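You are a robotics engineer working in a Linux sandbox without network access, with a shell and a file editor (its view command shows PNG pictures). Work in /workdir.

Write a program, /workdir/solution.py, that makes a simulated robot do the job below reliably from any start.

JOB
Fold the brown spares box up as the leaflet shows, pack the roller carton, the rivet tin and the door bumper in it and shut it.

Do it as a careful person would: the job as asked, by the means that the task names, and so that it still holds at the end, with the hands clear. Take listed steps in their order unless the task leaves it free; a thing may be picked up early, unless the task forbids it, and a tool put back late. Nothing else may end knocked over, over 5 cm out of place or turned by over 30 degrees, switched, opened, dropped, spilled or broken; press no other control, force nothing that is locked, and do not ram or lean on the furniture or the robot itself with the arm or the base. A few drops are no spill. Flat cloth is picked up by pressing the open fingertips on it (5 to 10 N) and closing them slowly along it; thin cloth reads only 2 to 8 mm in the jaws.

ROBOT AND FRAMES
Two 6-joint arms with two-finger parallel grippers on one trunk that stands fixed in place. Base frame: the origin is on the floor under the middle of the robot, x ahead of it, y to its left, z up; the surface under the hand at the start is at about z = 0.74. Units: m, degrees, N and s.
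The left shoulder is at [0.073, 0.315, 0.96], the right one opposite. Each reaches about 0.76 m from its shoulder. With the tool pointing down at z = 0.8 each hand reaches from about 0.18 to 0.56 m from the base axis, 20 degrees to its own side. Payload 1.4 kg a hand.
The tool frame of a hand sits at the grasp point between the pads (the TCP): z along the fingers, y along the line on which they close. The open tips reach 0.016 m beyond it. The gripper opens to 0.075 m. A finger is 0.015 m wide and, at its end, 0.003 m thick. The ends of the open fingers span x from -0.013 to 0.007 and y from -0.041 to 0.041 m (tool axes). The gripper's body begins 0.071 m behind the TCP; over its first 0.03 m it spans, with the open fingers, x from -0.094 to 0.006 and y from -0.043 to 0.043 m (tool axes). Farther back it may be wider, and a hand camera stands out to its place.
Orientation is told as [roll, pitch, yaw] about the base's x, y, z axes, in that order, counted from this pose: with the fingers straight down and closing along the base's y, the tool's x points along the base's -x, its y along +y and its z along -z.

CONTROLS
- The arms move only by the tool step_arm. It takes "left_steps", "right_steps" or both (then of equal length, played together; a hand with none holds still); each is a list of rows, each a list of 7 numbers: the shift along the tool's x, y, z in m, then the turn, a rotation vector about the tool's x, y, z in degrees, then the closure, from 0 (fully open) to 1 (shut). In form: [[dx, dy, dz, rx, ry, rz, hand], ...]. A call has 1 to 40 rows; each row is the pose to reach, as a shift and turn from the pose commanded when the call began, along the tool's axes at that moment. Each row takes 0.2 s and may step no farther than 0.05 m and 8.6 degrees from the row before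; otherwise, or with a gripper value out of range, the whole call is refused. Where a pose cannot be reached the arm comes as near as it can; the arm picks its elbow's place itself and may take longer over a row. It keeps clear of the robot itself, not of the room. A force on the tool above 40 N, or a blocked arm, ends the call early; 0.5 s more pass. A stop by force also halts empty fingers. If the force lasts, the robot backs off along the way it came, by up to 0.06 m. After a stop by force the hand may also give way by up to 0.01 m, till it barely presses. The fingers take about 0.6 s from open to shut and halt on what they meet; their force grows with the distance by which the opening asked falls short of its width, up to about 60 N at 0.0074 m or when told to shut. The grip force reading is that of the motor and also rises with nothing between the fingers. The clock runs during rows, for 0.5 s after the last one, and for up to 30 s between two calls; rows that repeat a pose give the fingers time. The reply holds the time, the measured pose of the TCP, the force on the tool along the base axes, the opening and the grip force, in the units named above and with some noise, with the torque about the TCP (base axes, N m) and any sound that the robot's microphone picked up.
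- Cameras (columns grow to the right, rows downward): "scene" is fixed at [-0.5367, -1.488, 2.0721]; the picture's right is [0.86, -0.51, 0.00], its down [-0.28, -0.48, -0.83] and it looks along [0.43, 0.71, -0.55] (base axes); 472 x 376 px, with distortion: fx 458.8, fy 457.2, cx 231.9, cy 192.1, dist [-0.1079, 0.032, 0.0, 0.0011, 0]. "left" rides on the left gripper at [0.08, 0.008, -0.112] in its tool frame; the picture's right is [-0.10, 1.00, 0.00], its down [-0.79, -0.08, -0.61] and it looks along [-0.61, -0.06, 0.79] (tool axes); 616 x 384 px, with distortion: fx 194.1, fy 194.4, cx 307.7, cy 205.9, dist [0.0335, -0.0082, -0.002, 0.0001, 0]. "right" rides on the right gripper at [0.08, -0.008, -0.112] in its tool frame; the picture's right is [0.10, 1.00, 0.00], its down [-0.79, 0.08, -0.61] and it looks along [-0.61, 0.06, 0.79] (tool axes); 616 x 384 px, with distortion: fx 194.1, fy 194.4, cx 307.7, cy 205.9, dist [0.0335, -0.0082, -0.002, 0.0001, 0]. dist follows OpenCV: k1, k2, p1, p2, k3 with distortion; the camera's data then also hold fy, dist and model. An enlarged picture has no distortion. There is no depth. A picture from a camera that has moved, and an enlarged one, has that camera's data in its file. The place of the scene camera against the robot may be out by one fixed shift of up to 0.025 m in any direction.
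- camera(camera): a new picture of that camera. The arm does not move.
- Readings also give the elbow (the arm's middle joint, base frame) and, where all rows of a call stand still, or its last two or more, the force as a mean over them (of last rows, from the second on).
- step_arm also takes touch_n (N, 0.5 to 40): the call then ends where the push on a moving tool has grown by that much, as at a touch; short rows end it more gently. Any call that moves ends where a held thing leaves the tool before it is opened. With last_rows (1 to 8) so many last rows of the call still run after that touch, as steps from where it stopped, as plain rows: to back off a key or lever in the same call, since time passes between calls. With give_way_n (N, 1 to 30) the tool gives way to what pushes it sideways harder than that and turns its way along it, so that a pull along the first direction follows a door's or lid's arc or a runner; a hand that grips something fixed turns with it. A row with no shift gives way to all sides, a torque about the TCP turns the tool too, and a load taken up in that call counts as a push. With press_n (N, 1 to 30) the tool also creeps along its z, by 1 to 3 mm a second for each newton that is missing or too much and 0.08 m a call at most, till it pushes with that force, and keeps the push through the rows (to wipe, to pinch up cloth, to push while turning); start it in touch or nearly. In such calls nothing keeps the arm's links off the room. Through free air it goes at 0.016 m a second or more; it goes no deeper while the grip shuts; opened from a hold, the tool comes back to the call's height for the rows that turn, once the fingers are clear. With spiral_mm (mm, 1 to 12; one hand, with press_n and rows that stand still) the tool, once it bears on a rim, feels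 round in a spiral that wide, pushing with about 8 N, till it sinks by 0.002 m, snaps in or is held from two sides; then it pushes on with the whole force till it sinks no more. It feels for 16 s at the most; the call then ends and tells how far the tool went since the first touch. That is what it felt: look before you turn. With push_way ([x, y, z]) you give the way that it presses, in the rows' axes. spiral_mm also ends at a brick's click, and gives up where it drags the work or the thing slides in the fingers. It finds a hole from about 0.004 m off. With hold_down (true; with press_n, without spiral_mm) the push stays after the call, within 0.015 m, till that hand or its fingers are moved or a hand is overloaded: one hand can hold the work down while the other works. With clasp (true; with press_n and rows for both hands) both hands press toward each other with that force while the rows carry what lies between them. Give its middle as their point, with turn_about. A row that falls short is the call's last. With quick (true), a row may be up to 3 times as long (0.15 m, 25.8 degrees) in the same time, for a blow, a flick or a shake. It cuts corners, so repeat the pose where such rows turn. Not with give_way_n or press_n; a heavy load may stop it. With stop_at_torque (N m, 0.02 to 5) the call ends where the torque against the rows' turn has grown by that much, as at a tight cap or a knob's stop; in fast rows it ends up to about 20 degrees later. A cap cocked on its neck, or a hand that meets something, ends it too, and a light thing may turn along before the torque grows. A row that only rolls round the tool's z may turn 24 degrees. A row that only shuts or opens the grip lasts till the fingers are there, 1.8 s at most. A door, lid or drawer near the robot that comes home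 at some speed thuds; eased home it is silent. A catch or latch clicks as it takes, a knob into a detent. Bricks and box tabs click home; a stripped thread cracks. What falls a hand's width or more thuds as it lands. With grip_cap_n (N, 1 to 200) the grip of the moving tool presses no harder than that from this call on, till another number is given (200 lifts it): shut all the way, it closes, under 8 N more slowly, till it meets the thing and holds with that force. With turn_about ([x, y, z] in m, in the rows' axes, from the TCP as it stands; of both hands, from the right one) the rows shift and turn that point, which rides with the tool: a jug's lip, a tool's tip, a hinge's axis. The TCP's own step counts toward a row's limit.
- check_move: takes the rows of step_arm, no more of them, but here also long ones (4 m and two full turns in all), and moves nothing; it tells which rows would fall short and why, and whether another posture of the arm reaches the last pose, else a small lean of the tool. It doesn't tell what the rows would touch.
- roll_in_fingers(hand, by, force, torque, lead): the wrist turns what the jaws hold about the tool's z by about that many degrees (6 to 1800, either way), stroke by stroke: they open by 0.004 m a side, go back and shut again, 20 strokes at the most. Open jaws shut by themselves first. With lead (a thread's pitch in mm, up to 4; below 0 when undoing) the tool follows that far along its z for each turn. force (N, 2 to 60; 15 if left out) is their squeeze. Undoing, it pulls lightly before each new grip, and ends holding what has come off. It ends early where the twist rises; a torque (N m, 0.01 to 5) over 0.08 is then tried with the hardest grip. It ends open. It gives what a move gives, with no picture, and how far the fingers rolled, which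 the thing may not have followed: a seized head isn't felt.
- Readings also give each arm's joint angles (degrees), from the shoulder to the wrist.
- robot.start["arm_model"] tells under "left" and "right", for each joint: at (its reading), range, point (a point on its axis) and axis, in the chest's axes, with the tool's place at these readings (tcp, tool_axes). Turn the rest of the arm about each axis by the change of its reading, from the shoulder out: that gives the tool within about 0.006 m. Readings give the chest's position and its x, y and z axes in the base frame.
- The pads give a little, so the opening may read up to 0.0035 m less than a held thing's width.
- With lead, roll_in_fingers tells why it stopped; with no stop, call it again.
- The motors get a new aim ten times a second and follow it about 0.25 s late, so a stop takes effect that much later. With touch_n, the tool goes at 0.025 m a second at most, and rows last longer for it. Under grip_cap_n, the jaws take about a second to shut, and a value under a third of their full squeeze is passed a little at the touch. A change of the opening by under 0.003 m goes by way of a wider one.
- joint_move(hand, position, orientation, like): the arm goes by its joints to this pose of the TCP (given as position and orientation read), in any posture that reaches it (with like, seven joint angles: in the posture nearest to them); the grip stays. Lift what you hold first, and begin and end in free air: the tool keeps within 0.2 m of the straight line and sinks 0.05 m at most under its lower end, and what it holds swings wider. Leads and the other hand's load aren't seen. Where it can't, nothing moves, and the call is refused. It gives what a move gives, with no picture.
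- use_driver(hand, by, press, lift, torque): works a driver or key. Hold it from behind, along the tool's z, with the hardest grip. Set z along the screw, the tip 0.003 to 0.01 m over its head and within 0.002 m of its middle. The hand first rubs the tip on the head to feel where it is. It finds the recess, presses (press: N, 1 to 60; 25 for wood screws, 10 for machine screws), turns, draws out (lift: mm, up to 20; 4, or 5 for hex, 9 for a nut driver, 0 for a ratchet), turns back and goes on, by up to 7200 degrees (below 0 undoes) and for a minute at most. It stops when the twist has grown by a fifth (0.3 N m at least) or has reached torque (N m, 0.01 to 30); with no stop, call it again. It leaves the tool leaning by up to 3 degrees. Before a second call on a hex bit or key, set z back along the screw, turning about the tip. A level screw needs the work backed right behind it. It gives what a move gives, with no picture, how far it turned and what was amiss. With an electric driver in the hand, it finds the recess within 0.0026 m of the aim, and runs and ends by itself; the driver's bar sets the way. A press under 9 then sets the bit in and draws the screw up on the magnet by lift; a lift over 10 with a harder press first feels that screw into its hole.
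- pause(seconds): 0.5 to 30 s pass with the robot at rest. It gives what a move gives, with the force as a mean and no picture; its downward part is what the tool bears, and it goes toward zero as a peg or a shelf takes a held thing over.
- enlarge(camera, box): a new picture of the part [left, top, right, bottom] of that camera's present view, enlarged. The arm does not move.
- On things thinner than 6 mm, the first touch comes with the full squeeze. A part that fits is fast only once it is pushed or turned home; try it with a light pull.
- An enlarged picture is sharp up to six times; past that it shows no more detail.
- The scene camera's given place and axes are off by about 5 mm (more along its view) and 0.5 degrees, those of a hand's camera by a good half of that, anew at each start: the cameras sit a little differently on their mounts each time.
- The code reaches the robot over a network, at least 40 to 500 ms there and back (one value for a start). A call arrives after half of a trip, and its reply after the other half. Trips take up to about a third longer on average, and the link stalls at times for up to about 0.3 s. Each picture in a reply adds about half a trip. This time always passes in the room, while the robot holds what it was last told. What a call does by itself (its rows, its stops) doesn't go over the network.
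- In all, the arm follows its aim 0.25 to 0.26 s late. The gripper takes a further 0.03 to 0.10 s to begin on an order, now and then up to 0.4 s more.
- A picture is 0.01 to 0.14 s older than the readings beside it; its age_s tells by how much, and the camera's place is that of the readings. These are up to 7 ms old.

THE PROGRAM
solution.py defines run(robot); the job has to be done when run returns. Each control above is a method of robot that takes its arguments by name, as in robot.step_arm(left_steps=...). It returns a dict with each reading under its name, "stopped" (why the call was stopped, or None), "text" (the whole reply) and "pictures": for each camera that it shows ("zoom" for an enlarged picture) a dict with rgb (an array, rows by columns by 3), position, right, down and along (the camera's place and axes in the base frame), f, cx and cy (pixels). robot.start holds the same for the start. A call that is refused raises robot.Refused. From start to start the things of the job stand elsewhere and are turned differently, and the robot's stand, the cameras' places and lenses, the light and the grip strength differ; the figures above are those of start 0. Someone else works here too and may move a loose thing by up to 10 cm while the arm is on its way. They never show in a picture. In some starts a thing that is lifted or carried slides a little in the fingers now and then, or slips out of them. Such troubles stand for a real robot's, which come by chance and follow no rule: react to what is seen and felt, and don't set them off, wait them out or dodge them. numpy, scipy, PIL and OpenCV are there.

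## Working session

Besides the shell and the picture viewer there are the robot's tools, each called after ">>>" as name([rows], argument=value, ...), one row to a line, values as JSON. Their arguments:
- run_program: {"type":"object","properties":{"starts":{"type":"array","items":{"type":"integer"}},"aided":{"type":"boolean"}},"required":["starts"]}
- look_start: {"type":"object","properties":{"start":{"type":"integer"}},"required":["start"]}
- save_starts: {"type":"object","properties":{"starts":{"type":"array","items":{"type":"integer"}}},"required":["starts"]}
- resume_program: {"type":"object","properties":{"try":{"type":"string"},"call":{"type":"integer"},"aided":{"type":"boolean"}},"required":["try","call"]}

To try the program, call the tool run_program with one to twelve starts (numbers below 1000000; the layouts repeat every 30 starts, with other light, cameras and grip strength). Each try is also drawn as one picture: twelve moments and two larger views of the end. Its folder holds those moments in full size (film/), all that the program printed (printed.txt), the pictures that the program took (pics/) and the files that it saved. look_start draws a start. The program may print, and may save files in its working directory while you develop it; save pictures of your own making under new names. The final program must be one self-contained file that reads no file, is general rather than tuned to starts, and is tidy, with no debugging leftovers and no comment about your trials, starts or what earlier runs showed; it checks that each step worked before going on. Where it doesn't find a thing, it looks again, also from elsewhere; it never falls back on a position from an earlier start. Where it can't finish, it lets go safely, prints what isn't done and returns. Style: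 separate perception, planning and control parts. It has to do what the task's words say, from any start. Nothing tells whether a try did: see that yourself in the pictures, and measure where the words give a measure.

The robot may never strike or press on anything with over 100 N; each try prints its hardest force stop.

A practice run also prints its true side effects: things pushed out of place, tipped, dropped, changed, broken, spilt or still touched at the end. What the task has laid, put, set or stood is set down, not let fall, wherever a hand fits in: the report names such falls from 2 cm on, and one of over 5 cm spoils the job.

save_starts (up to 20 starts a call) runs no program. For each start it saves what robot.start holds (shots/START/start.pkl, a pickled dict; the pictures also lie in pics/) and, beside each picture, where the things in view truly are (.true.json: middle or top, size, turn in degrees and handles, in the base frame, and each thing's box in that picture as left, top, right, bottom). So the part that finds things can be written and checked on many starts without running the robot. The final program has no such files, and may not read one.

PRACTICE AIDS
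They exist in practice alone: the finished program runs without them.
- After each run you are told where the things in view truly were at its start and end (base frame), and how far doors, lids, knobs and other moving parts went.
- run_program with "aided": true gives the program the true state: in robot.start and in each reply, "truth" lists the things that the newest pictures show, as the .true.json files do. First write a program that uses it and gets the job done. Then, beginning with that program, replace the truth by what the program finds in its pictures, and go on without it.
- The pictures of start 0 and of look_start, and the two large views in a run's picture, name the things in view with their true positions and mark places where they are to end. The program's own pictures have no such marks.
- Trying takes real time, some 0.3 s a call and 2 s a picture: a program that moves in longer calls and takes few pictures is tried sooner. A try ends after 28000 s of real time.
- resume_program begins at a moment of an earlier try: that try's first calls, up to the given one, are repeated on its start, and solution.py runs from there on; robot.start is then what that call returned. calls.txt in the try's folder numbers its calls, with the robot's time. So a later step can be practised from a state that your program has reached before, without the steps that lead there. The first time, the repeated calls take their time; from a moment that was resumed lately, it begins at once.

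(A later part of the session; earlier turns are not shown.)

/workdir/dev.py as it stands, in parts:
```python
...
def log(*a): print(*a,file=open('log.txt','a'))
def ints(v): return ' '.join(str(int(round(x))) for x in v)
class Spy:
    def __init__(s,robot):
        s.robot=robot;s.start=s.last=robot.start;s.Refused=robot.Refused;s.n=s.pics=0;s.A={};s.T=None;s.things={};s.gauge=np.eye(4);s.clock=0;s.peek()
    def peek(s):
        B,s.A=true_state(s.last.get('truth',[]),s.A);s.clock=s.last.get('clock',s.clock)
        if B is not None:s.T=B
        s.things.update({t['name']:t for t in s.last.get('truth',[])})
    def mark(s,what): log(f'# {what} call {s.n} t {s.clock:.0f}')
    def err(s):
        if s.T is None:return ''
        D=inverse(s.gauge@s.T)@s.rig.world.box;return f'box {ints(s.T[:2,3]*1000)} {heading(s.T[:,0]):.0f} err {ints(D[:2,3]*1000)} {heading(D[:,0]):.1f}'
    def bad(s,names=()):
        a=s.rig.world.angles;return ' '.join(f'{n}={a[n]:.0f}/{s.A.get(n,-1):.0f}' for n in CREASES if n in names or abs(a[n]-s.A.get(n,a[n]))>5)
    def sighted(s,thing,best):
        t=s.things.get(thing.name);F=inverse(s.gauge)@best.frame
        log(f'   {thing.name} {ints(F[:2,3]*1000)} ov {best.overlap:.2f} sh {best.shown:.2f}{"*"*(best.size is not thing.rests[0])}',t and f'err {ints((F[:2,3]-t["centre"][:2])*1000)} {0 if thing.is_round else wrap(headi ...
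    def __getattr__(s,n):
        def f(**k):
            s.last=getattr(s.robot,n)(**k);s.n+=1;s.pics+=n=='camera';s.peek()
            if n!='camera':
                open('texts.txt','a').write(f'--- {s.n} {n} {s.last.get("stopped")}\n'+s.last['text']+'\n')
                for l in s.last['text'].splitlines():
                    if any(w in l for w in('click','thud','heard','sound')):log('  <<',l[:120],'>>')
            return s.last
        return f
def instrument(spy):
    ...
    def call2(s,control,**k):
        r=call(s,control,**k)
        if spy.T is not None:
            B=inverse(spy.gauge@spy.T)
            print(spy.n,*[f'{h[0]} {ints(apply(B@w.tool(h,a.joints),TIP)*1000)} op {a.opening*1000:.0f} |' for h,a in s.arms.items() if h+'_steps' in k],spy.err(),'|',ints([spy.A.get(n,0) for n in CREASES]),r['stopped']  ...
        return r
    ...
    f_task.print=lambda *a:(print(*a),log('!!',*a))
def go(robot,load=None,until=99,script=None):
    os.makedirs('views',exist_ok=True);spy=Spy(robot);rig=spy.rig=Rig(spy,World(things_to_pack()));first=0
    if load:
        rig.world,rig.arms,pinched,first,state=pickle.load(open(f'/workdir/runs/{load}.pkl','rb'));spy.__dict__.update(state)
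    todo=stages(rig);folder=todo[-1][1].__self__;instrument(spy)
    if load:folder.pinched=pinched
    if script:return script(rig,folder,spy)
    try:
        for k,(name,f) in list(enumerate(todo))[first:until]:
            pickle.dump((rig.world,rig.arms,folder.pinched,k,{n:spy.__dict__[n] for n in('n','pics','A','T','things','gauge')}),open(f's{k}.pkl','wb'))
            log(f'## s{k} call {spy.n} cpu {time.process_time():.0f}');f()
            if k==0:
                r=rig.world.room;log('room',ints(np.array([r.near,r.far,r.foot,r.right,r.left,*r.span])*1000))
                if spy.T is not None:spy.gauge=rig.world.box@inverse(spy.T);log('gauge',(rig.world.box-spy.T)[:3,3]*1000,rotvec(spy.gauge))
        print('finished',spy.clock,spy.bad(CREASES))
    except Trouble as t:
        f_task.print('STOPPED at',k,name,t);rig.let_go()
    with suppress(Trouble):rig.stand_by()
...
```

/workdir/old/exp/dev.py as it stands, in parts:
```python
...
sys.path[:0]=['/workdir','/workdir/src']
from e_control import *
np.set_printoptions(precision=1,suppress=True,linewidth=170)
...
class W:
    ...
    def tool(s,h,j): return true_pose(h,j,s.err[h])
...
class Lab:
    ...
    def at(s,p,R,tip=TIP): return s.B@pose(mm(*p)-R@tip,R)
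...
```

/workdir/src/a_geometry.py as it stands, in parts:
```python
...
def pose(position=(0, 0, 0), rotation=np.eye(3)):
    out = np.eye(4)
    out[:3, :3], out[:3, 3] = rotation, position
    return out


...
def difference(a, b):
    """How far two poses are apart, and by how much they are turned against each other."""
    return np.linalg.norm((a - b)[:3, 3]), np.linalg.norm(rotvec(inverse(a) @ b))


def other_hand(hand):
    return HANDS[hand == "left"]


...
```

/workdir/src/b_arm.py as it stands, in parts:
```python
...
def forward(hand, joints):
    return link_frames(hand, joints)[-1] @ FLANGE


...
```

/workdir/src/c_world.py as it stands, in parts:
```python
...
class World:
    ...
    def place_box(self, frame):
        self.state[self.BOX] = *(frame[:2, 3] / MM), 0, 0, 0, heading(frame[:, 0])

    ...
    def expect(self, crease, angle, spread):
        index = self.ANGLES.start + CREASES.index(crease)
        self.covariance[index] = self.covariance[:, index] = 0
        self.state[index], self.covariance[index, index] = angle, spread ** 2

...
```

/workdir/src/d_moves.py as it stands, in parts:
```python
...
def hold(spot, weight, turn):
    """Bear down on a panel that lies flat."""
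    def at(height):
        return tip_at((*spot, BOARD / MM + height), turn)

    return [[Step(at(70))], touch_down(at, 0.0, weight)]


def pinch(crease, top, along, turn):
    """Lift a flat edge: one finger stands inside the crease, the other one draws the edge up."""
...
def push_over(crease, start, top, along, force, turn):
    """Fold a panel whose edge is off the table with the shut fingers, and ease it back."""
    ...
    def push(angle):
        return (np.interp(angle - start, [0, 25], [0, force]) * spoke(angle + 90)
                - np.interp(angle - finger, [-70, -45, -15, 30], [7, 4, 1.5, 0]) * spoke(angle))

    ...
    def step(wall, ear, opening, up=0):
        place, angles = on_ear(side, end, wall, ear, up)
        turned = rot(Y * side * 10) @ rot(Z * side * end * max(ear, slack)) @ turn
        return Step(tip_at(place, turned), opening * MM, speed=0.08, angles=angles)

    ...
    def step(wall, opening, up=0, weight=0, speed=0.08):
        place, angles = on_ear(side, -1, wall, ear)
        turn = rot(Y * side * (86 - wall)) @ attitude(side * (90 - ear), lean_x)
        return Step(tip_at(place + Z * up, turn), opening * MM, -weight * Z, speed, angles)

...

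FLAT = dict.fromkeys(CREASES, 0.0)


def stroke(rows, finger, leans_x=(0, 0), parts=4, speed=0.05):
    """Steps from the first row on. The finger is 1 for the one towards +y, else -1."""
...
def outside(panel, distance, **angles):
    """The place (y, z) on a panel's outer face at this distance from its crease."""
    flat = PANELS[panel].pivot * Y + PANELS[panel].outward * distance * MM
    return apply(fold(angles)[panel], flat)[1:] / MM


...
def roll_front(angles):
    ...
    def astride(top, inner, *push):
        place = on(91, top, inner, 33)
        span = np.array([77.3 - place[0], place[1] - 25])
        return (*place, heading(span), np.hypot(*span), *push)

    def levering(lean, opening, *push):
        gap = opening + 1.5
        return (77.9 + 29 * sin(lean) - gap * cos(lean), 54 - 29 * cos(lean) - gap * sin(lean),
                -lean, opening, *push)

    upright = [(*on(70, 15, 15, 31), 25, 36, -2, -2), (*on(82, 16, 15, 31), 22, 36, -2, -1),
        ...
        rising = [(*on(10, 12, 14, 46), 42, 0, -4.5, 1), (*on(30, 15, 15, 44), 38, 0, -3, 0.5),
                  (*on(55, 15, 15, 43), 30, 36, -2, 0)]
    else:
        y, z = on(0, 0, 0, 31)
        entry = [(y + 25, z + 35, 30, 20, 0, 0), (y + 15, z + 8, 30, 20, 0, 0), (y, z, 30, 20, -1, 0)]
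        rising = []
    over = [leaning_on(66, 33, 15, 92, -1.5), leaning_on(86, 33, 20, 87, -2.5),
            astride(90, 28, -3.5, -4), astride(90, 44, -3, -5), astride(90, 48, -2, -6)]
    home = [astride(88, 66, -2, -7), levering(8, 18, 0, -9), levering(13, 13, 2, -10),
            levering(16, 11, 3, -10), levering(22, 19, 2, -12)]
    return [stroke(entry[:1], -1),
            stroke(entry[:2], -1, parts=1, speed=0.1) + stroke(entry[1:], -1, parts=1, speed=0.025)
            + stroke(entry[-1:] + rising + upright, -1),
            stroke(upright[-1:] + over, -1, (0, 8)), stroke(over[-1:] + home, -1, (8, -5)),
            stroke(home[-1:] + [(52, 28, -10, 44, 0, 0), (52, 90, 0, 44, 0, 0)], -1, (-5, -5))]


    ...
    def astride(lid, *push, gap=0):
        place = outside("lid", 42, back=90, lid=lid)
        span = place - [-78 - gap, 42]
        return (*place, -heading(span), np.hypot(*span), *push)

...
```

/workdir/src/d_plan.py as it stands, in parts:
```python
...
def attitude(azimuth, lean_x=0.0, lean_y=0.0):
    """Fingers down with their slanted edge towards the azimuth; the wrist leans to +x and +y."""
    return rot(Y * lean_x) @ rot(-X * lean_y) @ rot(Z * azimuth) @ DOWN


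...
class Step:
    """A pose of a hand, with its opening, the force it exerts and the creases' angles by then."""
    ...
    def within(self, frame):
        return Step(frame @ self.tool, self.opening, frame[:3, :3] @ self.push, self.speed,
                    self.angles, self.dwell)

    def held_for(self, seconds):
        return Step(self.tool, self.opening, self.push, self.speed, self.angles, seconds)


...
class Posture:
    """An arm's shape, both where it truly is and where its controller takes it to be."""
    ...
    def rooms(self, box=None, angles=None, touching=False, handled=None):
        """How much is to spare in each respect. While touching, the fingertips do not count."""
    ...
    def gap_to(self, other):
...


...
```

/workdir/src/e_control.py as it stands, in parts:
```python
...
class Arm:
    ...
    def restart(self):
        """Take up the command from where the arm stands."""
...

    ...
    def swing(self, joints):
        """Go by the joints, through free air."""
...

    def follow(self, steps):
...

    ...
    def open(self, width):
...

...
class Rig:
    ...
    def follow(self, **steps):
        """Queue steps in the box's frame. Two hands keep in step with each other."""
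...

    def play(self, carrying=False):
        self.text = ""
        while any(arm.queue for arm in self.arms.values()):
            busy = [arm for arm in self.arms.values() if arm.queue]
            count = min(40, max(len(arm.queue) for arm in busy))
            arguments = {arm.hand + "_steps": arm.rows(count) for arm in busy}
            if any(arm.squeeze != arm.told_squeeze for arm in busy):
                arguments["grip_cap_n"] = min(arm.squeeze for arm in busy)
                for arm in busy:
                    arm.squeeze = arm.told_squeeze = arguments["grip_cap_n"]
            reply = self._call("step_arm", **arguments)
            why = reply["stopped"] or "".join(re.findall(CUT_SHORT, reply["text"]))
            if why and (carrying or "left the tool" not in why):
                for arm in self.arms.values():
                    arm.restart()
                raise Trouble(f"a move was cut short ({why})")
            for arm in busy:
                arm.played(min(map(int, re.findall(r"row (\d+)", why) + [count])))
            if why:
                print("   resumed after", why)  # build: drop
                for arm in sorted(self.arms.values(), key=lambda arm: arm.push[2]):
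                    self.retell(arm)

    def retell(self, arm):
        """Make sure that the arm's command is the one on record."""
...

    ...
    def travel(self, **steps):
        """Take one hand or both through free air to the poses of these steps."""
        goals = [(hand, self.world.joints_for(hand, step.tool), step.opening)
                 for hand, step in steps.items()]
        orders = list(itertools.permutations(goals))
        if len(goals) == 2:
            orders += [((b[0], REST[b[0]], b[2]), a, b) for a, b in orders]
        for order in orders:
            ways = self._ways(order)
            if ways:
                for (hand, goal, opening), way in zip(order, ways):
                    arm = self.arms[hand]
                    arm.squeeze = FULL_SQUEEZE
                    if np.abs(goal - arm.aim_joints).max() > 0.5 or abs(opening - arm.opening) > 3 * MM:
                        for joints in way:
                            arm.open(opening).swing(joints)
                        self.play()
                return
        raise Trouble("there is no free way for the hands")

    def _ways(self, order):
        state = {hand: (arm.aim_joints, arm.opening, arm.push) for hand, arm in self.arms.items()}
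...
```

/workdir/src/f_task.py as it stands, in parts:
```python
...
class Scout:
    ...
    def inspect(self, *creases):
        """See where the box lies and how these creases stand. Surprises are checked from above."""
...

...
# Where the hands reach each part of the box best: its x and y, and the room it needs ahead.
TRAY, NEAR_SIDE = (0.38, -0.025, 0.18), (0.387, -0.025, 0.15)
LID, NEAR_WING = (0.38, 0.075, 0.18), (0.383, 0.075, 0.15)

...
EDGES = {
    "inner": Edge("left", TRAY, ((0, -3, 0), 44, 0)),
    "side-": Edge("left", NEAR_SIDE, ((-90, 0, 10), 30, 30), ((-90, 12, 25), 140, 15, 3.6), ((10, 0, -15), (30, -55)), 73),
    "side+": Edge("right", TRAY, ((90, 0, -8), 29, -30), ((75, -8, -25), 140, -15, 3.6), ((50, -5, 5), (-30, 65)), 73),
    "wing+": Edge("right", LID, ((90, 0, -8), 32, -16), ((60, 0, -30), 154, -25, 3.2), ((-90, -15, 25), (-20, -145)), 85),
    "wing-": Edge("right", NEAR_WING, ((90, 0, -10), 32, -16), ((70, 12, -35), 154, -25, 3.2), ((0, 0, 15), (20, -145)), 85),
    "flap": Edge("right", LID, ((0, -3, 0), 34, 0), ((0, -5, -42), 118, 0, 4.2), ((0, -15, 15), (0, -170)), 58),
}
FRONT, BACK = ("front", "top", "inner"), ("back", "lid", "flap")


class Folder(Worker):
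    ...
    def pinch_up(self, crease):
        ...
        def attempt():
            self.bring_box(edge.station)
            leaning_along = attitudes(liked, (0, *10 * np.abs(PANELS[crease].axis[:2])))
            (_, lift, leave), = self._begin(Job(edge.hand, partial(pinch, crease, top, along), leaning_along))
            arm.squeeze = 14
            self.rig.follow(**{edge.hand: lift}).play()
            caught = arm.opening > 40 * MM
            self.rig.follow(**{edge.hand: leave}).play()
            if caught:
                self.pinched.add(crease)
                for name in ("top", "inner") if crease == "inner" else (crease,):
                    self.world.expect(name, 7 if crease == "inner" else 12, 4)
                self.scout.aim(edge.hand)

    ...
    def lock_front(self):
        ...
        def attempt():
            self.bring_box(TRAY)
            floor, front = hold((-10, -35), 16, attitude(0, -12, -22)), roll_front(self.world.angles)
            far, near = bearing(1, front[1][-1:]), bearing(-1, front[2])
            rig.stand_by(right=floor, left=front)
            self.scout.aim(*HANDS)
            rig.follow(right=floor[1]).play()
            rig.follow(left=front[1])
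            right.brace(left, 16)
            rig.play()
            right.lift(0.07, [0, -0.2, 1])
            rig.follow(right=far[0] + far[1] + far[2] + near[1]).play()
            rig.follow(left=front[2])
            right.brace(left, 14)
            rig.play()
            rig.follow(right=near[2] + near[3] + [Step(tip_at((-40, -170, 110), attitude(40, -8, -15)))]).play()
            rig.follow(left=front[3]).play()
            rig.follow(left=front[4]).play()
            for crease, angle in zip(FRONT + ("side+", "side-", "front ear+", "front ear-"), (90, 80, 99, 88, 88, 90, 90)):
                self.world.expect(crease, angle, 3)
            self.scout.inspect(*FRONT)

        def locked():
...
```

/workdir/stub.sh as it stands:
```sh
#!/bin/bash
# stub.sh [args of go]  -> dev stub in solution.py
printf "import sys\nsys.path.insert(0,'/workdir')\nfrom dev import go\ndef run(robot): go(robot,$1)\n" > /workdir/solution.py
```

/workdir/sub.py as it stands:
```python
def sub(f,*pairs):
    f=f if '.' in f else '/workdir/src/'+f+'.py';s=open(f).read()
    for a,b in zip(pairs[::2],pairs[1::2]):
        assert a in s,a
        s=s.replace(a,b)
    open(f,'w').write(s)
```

```bash
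cd /workdir; cat > /tmp/t1.py <<'E'
import sys;sys.path.insert(0,'/workdir')
from dev import *
w,arms,*_=pickle.load(open('/workdir/runs/062_start24/s3.pkl','rb'))
def info(hand,mv):
    P=[Posture.at(w,hand,s.within(w.box)) for s in sum(mv,[])];R=[p.rooms(None,s.angles,True) for p,s in zip(P,sum(mv,[]))]
    return P,{k:round(min(r[k] for r in R)*1000) for k in ('joints','platform','box')},np.abs([p.aim-p.joints for p in P]).max(0).round()
for crease,bx,by,leans in (('side+',.387,-.025,(-18,-8,0)),('side+',.36,-.025,(-8,0,8)),('side-',.385,-.025,(10,0,-10)),('wing+',.36,.075,(-18,-8,0)),('wing-',.385,.075,(-10,0,10)),('inner',.36,-.025,(-13,-3,7)),('flap',.36,.075,(-13,-3,7))):
    w.place_box(pose([bx,by,.74]));e=EDGES[crease]
    for l in leans:
        a=list(e.pinch[0]);a[1 if crease in('inner','flap') else 2]=l
        print(crease,bx,l,*info(e.hand,pinch(crease,*e.pinch[1:],attitude(*a)))[1:])
for crease,bx,cases in (('side+',.355,[((-30,65),-15),((-50,40),0),((-70,25),5),((-70,10),10),((-60,40),30)]),('side-',.385,[((30,-55),15),((50,-35),0),((55,-20),-5),((55,-40),-25)])):
    w.place_box(pose([bx,-.025,.74]));e=EDGES[crease];liked,top,along,force=e.push
    w.expect('side+',11 if crease=='side+' else 80,3)
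    for spot,along in cases:
        P,r,s=info(e.hand,push_over(crease,11,top,along,4.2,attitude(*liked)));best=[]
        for a in itertools.product(range(-90,91,30),range(-20,21,10),range(-20,21,10)):
            Q,r2,s2=info(other_hand(e.hand),[[x[-1]] for x in hold(spot,18,attitude(*a))])
            if min(r2.values())>5 and s2.max()<12:best.append((min(round(1000*min(p.gap_to(q) for p in P[::3] for q in Q)),*r2.values()),a,s2.max()))
        print(crease,spot,along,r,sorted(best)[-3:])
E
python /tmp/t1.py | sed 's/np.float64//g'
```

```text
side+ 0.387 -18 {'joints': 25, 'platform': 176, 'box': 45} [ 0.  7.  5. 12.  3.  2.]
side+ 0.387 -8 {'joints': 5, 'platform': 150, 'box': 46} [0. 7. 4. 8. 6. 2.]
side+ 0.387 0 {'joints': -75, 'platform': 77, 'box': 46} [0. 7. 4. 5. 8. 2.]
side+ 0.36 -8 {'joints': 28, 'platform': 162, 'box': 46} [0. 7. 4. 8. 6. 2.]
side+ 0.36 0 {'joints': 9, 'platform': 149, 'box': 46} [0. 7. 4. 5. 8. 2.]
side+ 0.36 8 {'joints': -44, 'platform': 76, 'box': 40} [ 0.  7.  4.  8. 11.  2.]
side- 0.385 10 {'joints': 85, 'platform': 22, 'box': 46} [0. 5. 3. 8. 5. 2.]
side- 0.385 0 {'joints': 56, 'platform': 33, 'box': 46} [ 0.  5.  3. 11.  4.  2.]
side- 0.385 -10 {'joints': 25, 'platform': 37, 'box': 39} [ 0.  5.  2. 15.  5.  2.]
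wing+ 0.36 -18 {'joints': 86, 'platform': 134, 'box': 45} [ 0.  6.  4. 12.  3.  2.]
wing+ 0.36 -8 {'joints': 71, 'platform': 143, 'box': 46} [ 0.  6.  4. 10.  5.  2.]
wing+ 0.36 0 {'joints': 58, 'platform': 154, 'box': 46} [0. 6. 4. 7. 8. 2.]
wing- 0.385 -10 {'joints': 88, 'platform': 33, 'box': 47} [ 0.  4.  2. 11.  3.  2.]
wing- 0.385 0 {'joints': 75, 'platform': 41, 'box': 46} [ 0.  4.  2. 14.  4.  2.]
wing- 0.385 10 {'joints': 59, 'platform': 49, 'box': 39} [ 0.  4.  2. 17.  6.  2.]
inner 0.36 -13 {'joints': 73, 'platform': 54, 'box': 37} [ 0.  5.  3. 11.  9.  3.]
inner 0.36 -3 {'joints': 44, 'platform': 76, 'box': 37} [ 0.  5.  3. 14.  7.  3.]
inner 0.36 7 {'joints': 14, 'platform': 102, 'box': 33} [ 0.  5.  2. 18.  5.  3.]
flap 0.36 -13 {'joints': 110, 'platform': 54, 'box': 47} [0. 4. 3. 5. 8. 2.]
flap 0.36 -3 {'joints': 99, 'platform': 77, 'box': 47} [ 0.  4.  2. 10.  6.  2.]
flap 0.36 7 {'joints': 67, 'platform': 104, 'box': 42} [ 0.  4.  2. 14.  4.  2.]
side+ (-30, 65) -15 {'joints': 46, 'platform': 175, 'box': 33} [(26, (30, -10, 20), (8.0)), (28, (-90, -20, 20), (11.0)), (34, (60, -10, 20), (10.0))]
side+ (-50, 40) 0 {'joints': 40, 'platform': 176, 'box': 33} [(25, (-90, -20, 0), (8.0)), (26, (-90, -20, 10), (6.0)), (29, (-90, -20, -10), (10.0))]
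side+ (-70, 25) 5 {'joints': 38, 'platform': 176, 'box': 33} [(19, (-60, -20, 20), (10.0)), (19, (60, -10, 20), (11.0)), (20, (-90, -20, -10), (9.0))]
side+ (-70, 10) 10 {'joints': 36, 'platform': 176, 'box': 33} [(13, (-90, -20, 10), (7.0)), (13, (-60, -20, 10), (5.0)), (19, (-60, -20, 20), (9.0))]
side+ (-60, 40) 30 {'joints': 27, 'platform': 176, 'box': 33} [(14, (-90, -20, 0), (8.0)), (15, (60, -20, 0), (9.0)), (19, (-90, -20, 10), (6.0))]
side- (30, -55) 15 {'joints': 129, 'platform': 19, 'box': 32} [(9, (-90, 20, 0), (8.0)), (10, (0, 0, -20), (9.0)), (10, (60, 20, -20), (9.0))]
side- (50, -35) 0 {'joints': 122, 'platform': 19, 'box': 32} [(2, (30, 0, -20), (6.0)), (4, (60, 10, -20), (6.0)), (11, (-90, 20, -10), (10.0))]
side- (55, -20) -5 {'joints': 119, 'platform': 19, 'box': 32} [(-3, (30, 0, -20), (7.0)), (0, (-90, 10, -10), (9.0)), (6, (-90, 20, -10), (10.0))]
side- (55, -40) -25 {'joints': 106, 'platform': 19, 'box': 32} [(-4, (30, 0, -20), (6.0)), (0, (-90, 10, -10), (9.0)), (6, (-90, 20, -10), (10.0))]
```

```bash
cd /workdir && cat > /tmp/t1.py <<'E'
import sys;sys.path.insert(0,'/workdir')
from dev import *
w,arms,*_=pickle.load(open('/workdir/runs/062_start24/s3.pkl','rb'))
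for crease,bx,by,leans in (('side+',.387,-.025,(-18,-13,-8)),('side+',.36,-.025,(-8,-3)),('side-',.385,-.025,(10,)),('wing+',.385,.075,(-8,)),('wing-',.385,.075,(-10,-15)),('inner',.36,-.025,(-13,-8,-3)),('inner',.389,-.025,(-3,)),('flap',.385,.075,(-3,))):
    w.place_box(pose([bx,by,.74]));e=EDGES[crease]
    for l in leans:
        a=list(e.pinch[0]);a[1 if crease in('inner','flap') else 2]=l;out=[]
        mv=pinch(crease,*e.pinch[1:],attitude(*a))
        for s in mv[1][4],mv[1][-1]:
            s=s.within(w.box);p=Posture.at(w,e.hand,s);A,B=forward(e.hand,p.joints),forward(e.hand,p.aim);d=difference(A,B)
            out.append((round(d[0]*1000),round(d[1]),(p.aim-p.joints).round().astype(int).tolist()))
        print(crease,bx,l,out)
E
python /tmp/t1.py; grep -l "blocked" runs/*/printed.txt runs/*/texts.txt;  grep -A22 -E "^--- 84 " runs/062_start24/texts.txt | grep right
```

```text
side+ 0.387 -18 [(92, 12, [0, 7, 4, 0, -3, 0]), (138, 24, [0, 7, 5, 12, 2, 2])]
side+ 0.387 -13 [(88, 10, [0, 7, 4, -1, -1, 0]), (131, 22, [0, 7, 4, 10, 4, 2])]
side+ 0.387 -8 [(85, 9, [0, 7, 4, -2, 1, 0]), (123, 21, [0, 7, 4, 8, 6, 2])]
side+ 0.36 -8 [(79, 8, [0, 7, 3, -2, 1, 0]), (116, 20, [0, 7, 4, 8, 6, 2])]
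side+ 0.36 -3 [(77, 7, [0, 7, 3, -4, 2, 0]), (109, 18, [0, 7, 4, 6, 7, 2])]
side- 0.385 10 [(63, 10, [0, 5, 3, 2, -2, 0]), (52, 5, [0, 5, 2, -8, 5, 2])]
wing+ 0.385 -8 [(72, 8, [0, 7, 3, -3, 1, 0]), (119, 21, [0, 7, 4, 10, 5, 2])]
wing- 0.385 -10 [(40, 7, [0, 4, 2, 0, 1, 0]), (45, 8, [0, 4, 1, -11, -3, -2])]
wing- 0.385 -15 [(47, 8, [0, 4, 2, 2, 0, 0]), (43, 8, [0, 4, 1, -10, -5, -2])]
inner 0.36 -13 [(64, 11, [0, 5, 3, 3, 1, 0]), (64, 11, [0, 5, 2, -11, -9, -3])]
inner 0.36 -8 [(54, 8, [0, 5, 3, 0, 2, 0]), (67, 11, [0, 5, 2, -13, -8, -3])]
inner 0.36 -3 [(46, 6, [0, 5, 3, -2, 3, 0]), (72, 12, [0, 5, 2, -14, -7, -3])]
inner 0.389 -3 [(51, 6, [0, 5, 3, -2, 2, 0]), (75, 11, [0, 5, 2, -14, -7, -3])]
flap 0.385 -3 [(39, 4, [0, 5, 2, -4, -2, 0]), (50, 7, [0, 5, 2, -10, 6, 2])]
runs/021_start24/printed.txt
runs/024_start24/printed.txt
runs/025_start24/printed.txt
runs/062_start24/printed.txt
runs/062_start24/texts.txt
--- 84 step_arm stopped in row 34 (right hand): the arm was blocked (hand on something outside); the commanded pose is now the measured one
right_position: [0.4948, -0.057, 0.7697]
right_orientation: [-21.1, -18.2, 96.7]
right_wrist_force: [0.3, -0.8, 1.5]
right_mean force: [5.21, 0.85, 17.15]
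right_ft_torque: [0.06, -0.11, 0.05]
right_opening: 0.0576
right_grip_force: 0.0
right_joint angles: [31.4, 44.6, 0.0, 95.8, 12.7, 83.4, -60.3]
right_elbow: [0.2349, -0.193, 1.1481]
right joints allow a turn about the tool's z of: [180.0, -50.0]
```

```bash
cd /workdir && cat > t_pair.py <<'E'
"""search holder attitude for a push: t_pair.py"""
from dev import *
w,arms,*_=pickle.load(open('/workdir/runs/062_start14/s3.pkl','rb'));w.things=[]
def info(hand,mv):
    S=sum(mv,[]);P=[Posture.at(w,hand,s.within(w.box)) for s in S];R=[p.rooms(None,s.angles,True) for p,s in zip(P,S)]
    return P,{k:round(min(r[k] for r in R)*1000) for k in ('joints','platform','box','room')},max(difference(forward(hand,p.aim),forward(hand,p.joints))[0] for p in P)*1000
def search(crease,bx,by,cases,likes):
    w.place_box(pose([bx,by,.74]));e=EDGES[crease];_,top,along,force=e.push
    for spot,along in cases:
        H=[(a,*info(other_hand(e.hand),[[x[-1]] for x in hold(spot,18,attitude(*a))])) for a in itertools.product(range(-120,121,20),range(-20,26,5),range(-20,21,10))]
        H=[h for h in H if min(h[2].values())>8 and h[3]<95]
        for liked in likes:
            P,r,s=info(e.hand,push_over(crease,11,top,along,force,attitude(*liked)))
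            print(crease,spot,along,liked,min(r.values()),sorted([(min(round(1000*min(p.gap_to(q) for p in P[::3] for q in Q)),*r2.values()),a,round(s2)) for a,Q,r2,s2 in H])[-3:])
if __name__=='__main__':
  if sys.argv[1]=='0':
    w.expect('side+',80,3)
    search('side-',.385,-.025,[((45,-25),5),((55,-15),10)],[(-90,12,25),(-90,8,35),(-70,8,35)])
  else:
    for c in CREASES:w.expect(c,0 if c in BACK or 'wing' in c else 89,3)
    search('wing+',.36,.075,[((-20,-145),-25),((-55,-170),-5)],[(60,0,-30)])
    w.expect('wing+',90,3)
    search('wing-',.383,.075,[((20,-145),-25),((45,-180),-15)],[(70,12,-35),(80,5,-35)])
E
python t_pair.py 0 > /tmp/a & python t_pair.py 1; wait; cat /tmp/a
```

```text
wing+ (-20, -145) -25 (60, 0, -30) -49 [(28, (-120, -15, 0), 87), (31, (-120, -20, -10), 85), (42, (-120, -20, 0), 92)]
wing+ (-55, -170) -5 (60, 0, -30) -49 [(23, (-100, -15, 10), 94), (24, (-120, -15, 0), 85), (28, (-120, -10, 10), 95)]
wing- (20, -145) -25 (70, 12, -35) 22 [(12, (-20, 5, 20), 91), (12, (0, 0, 10), 87), (16, (0, -5, 10), 91)]
wing- (20, -145) -25 (80, 5, -35) 25 [(16, (-40, 0, 20), 93), (18, (-20, -5, 10), 88), (20, (0, -5, 10), 91)]
wing- (45, -180) -15 (70, 12, -35) 22 []
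wing- (45, -180) -15 (80, 5, -35) 25 []
side- (45, -25) 5 (-90, 12, 25) 21 [(-9, (40, 0, -20), 83), (-6, (20, -5, -20), 91), (-6, (60, 10, -20), 73)]
side- (45, -25) 5 (-90, 8, 35) 15 [(-5, (20, -5, -10), 81), (-3, (80, 15, -10), 65), (0, (60, 10, -20), 73)]
side- (45, -25) 5 (-70, 8, 35) 8 [(-4, (60, 10, -20), 73), (-2, (20, -5, -20), 91), (-1, (40, 0, -20), 83)]
side- (55, -15) 10 (-90, 12, 25) 21 [(-15, (80, 10, -20), 77), (-12, (60, 5, -20), 81), (-4, (-80, 10, 0), 81)]
side- (55, -15) 10 (-90, 8, 35) 15 [(-1, (-80, 10, 10), 72), (-1, (60, 5, -20), 81), (2, (20, -5, -10), 85)]
side- (55, -15) 10 (-70, 8, 35) 8 [(-7, (20, -5, -10), 85), (-6, (60, 5, -20), 81), (-5, (40, -5, -20), 94)]
```

```bash
cd /workdir && python - <<'E'
from sub import sub
sub('d_moves','[7, 4, 1.5, 0]','[6, 3.5, 1.5, 0]',
'''    def levering(lean, opening, *push):
        gap = opening + 1.5
        return (77.9 + 29 * sin(lean) - gap * cos(lean), 54 - 29 * cos(lean) - gap * sin(lean),
                -lean, opening, *push)
''','''    def levering(top, inner, lean, *push):
        place = outside("inner", 32, front=90, top=top, inner=inner)
        return (*place, -lean, (RIDGE - place) @ [cos(lean), sin(lean)], *push)

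    def squeezing(steps):
        return [Step(step.tool, 0, step.push, step.speed, FLAT) for step in steps]
''','''    home = [astride(88, 66, -2, -7), levering(8, 18, 0, -9), levering(13, 13, 2, -10),
            levering(16, 11, 3, -10), levering(22, 19, 2, -12)]
''','''    leaning = [levering(90, 60, 0, -1, -6), levering(90, 66, 10, 0, -6), levering(90, 68, 21, 0.5, -7)]
    home = squeezing(stroke([leaning[-1], levering(72, 107, 22, 1, -8)], -1, (-5, -5)))
''','''stroke(over[-1:] + home, -1, (8, -5)),
            stroke(home[-1:] + [(52, 28, -10, 44, 0, 0), (52, 90, 0, 44, 0, 0)], -1, (-5, -5))]''','''
            stroke(over[-1:] + leaning[:1], -1, (8, -5)) + squeezing(stroke(leaning, -1, (-5, -5))),
            home + [home[-1].held_for(0.8)],
            stroke([(55, 20, -20, 34, 0, -2), (52, 28, -10, 44, 0, 0), (52, 90, 0, 44, 0, 0)], -1, (-5, -5))]''',
'FLAT = dict.fromkeys(CREASES, 0.0)\n','FLAT = dict.fromkeys(CREASES, 0.0)\nRIDGE = np.array([77.9, 54])  # the front wall\'s upper outer edge\n')
sub('f_task','''TRAY, NEAR_SIDE = (0.38, -0.025, 0.18), (0.387, -0.025, 0.15)
LID, NEAR_WING = (0.38, 0.075, 0.18)''','''TRAY, NEAR_SIDE = (0.362, -0.02, 0.18), (0.387, -0.02, 0.15)
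LID, NEAR_WING = (0.372, 0.075, 0.18)''','(0, *10 * np.abs','(0, *4 * np.abs',
'((-90, 12, 25), 140, 15, 3.6), ((10, 0, -15), (30, -55))','((-85, 10, 28), 140, 15, 4), ((10, -3, -18), (30, -55))',
'((90, 0, -8), 29, -30), ((75, -8, -25), 140, -15, 3.6), ((50, -5, 5), (-30, 65))','((90, 0, -6), 29, -30), ((75, -8, -25), 140, 5, 4), ((-90, -18, 8), (-55, 35))',
'((90, 0, -8), 32, -16), ((60, 0, -30), 154, -25, 3.2), ((-90, -15, 25), (-20, -145))','((90, 0, -5), 32, -16), ((72, -6, -30), 154, -10, 3.6), ((-115, -15, 5), (-50, -165))','154, -25, 3.2), ((0, 0, 15)','154, -25, 3.6), ((0, -5, 12)','((70, 12, -35), 154','((78, 8, -35), 154',
'''            rig.follow(left=front[3]).play()
            rig.follow(left=front[4]).play()
            for crease, angle in zip(FRONT + ("side+", "side-", "front ear+", "front ear-"), (90, 80, 99, 88, 88, 90, 90)):
                self.world.expect(crease, angle, 3)
            self.scout.inspect(*FRONT)
''','''            for left.squeeze, phase in zip((8, 22), front[3:5]):
                rig.follow(left=phase).play()
            clicked = "click" in rig.text or left.opening < 24 * MM
            rig.follow(left=front[5]).play()
            if clicked:
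                for crease, angle in LOCKED.items():
                    self.world.expect(crease, angle, 3)
            self.scout.inspect(*FRONT)
''','''FRONT, BACK = ("front", "top", "inner"), ("back", "lid", "flap")
''','''FRONT, BACK = ("front", "top", "inner"), ("back", "lid", "flap")
LOCKED = {"front": 90, "top": 80, "inner": 99, "side+": 88, "side-": 88, "front ear+": 90, "front ear-": 90}
''')
sub('e_control','''                for arm in self.arms.values():
                    arm.restart()
                raise''','''                for arm in self.arms.values():
                    arm.restart()
                for arm in self.arms.values():
                    self.retell(arm)
                raise''','''                            arm.open(opening).swing(joints)
                        self.play()
''','''                            arm.open(opening).swing(joints)
                        self.play()
                    if np.abs(arm.strain).max() > 1.5:
                        print("   strain", arm.strain)  # build: drop
                        self.retell(arm)
''')
sub('dev.py','''    def mark(s,what): log(f'# {what} call {s.n} t {s.clock:.0f}')
''','''    def mark(s,what):
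        s.count[what]=s.count.get(what,0)+1
        if s.count[what]>s.tries+{'sli':12,'mov':2,'rai':1,'pac':1}.get(what[:3],0):raise Enough(what)
        log(f'# {what} {s.n} t{s.clock:.0f}')
''','class Spy:','class Enough(Exception):pass\nclass Spy:','s.n=s.pics=0;','s.n=s.pics=0;s.count={};','def go(robot,load=None,until=99,script=None):','def go(robot,load=None,until=99,script=None,tries=1):','first=0\n','first=0;spy.tries=tries\n','except Trouble as t:\n        f_task','except (Trouble,Enough) as t:\n        f_task',
"w.tool(h,a.joints),TIP)*1000)} op {a.opening*1000:.0f} |'","a.tool,TIP)*1000)} op {a.opening*1000:.0f} ln {np.degrees(np.arcsin(-(B@a.tool)[1,2])):.0f} |'")
E
cat > lg.sh <<'E'
#!/bin/bash
# compact log: lg.sh RUN [from-stage [to-stage]] ; V=1 shows good pictures too
sed -n "/^## s${2:-[0-9]*} /,/^## s${3:-99} /p" /workdir/runs/$1/log.txt | { [ -n "$V" ] && cat || grep -vE 'pic .* (0\.[7-9]|1\.0)[0-9]/[0-9]+ d -?[0-5] -?[0-5] -?[0-2]$'; } | sed -E 's/^ +//; s/^pic //; s/ d 0 0 0//; s/ cpu [0-9]+//; s/ the / /g; s/; the commanded.*//; s/fit True //;s/ z 0.75[0-9]?$//' | tr '\n' ';' | sed 's/;## /\n/g'; echo
E
cat > tr.sh <<'E'
#!/bin/bash
# tr.sh RUN from-call to-call
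awk "\$1>=$2 && \$1<=$3" /workdir/runs/$1/trace.txt | sed -E 's/ \| /|/g; s/box //; s/; the comm.*//; s/stopped in //' | cut -c1-170
E
chmod +x tr.sh; ./stub.sh; python dry.py 14 & python dry.py 10; wait
```

```text
14 cpu 42 s 604 calls 210 pics 121 {'sliding the box': 6} {'start:joint l': 13, 'front wall:arms': 15}
10 cpu 43 s 599 calls 213 pics 121 {'sliding the box': 6} {}
```

```bash
cd /workdir && (for i in 1 2 3; do sleep 200; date; top -b -n1 | head -12 | tail -12 | cut -c1-90; done > /tmp/top.txt 2>&1 &)
```

```text
(no output)
```

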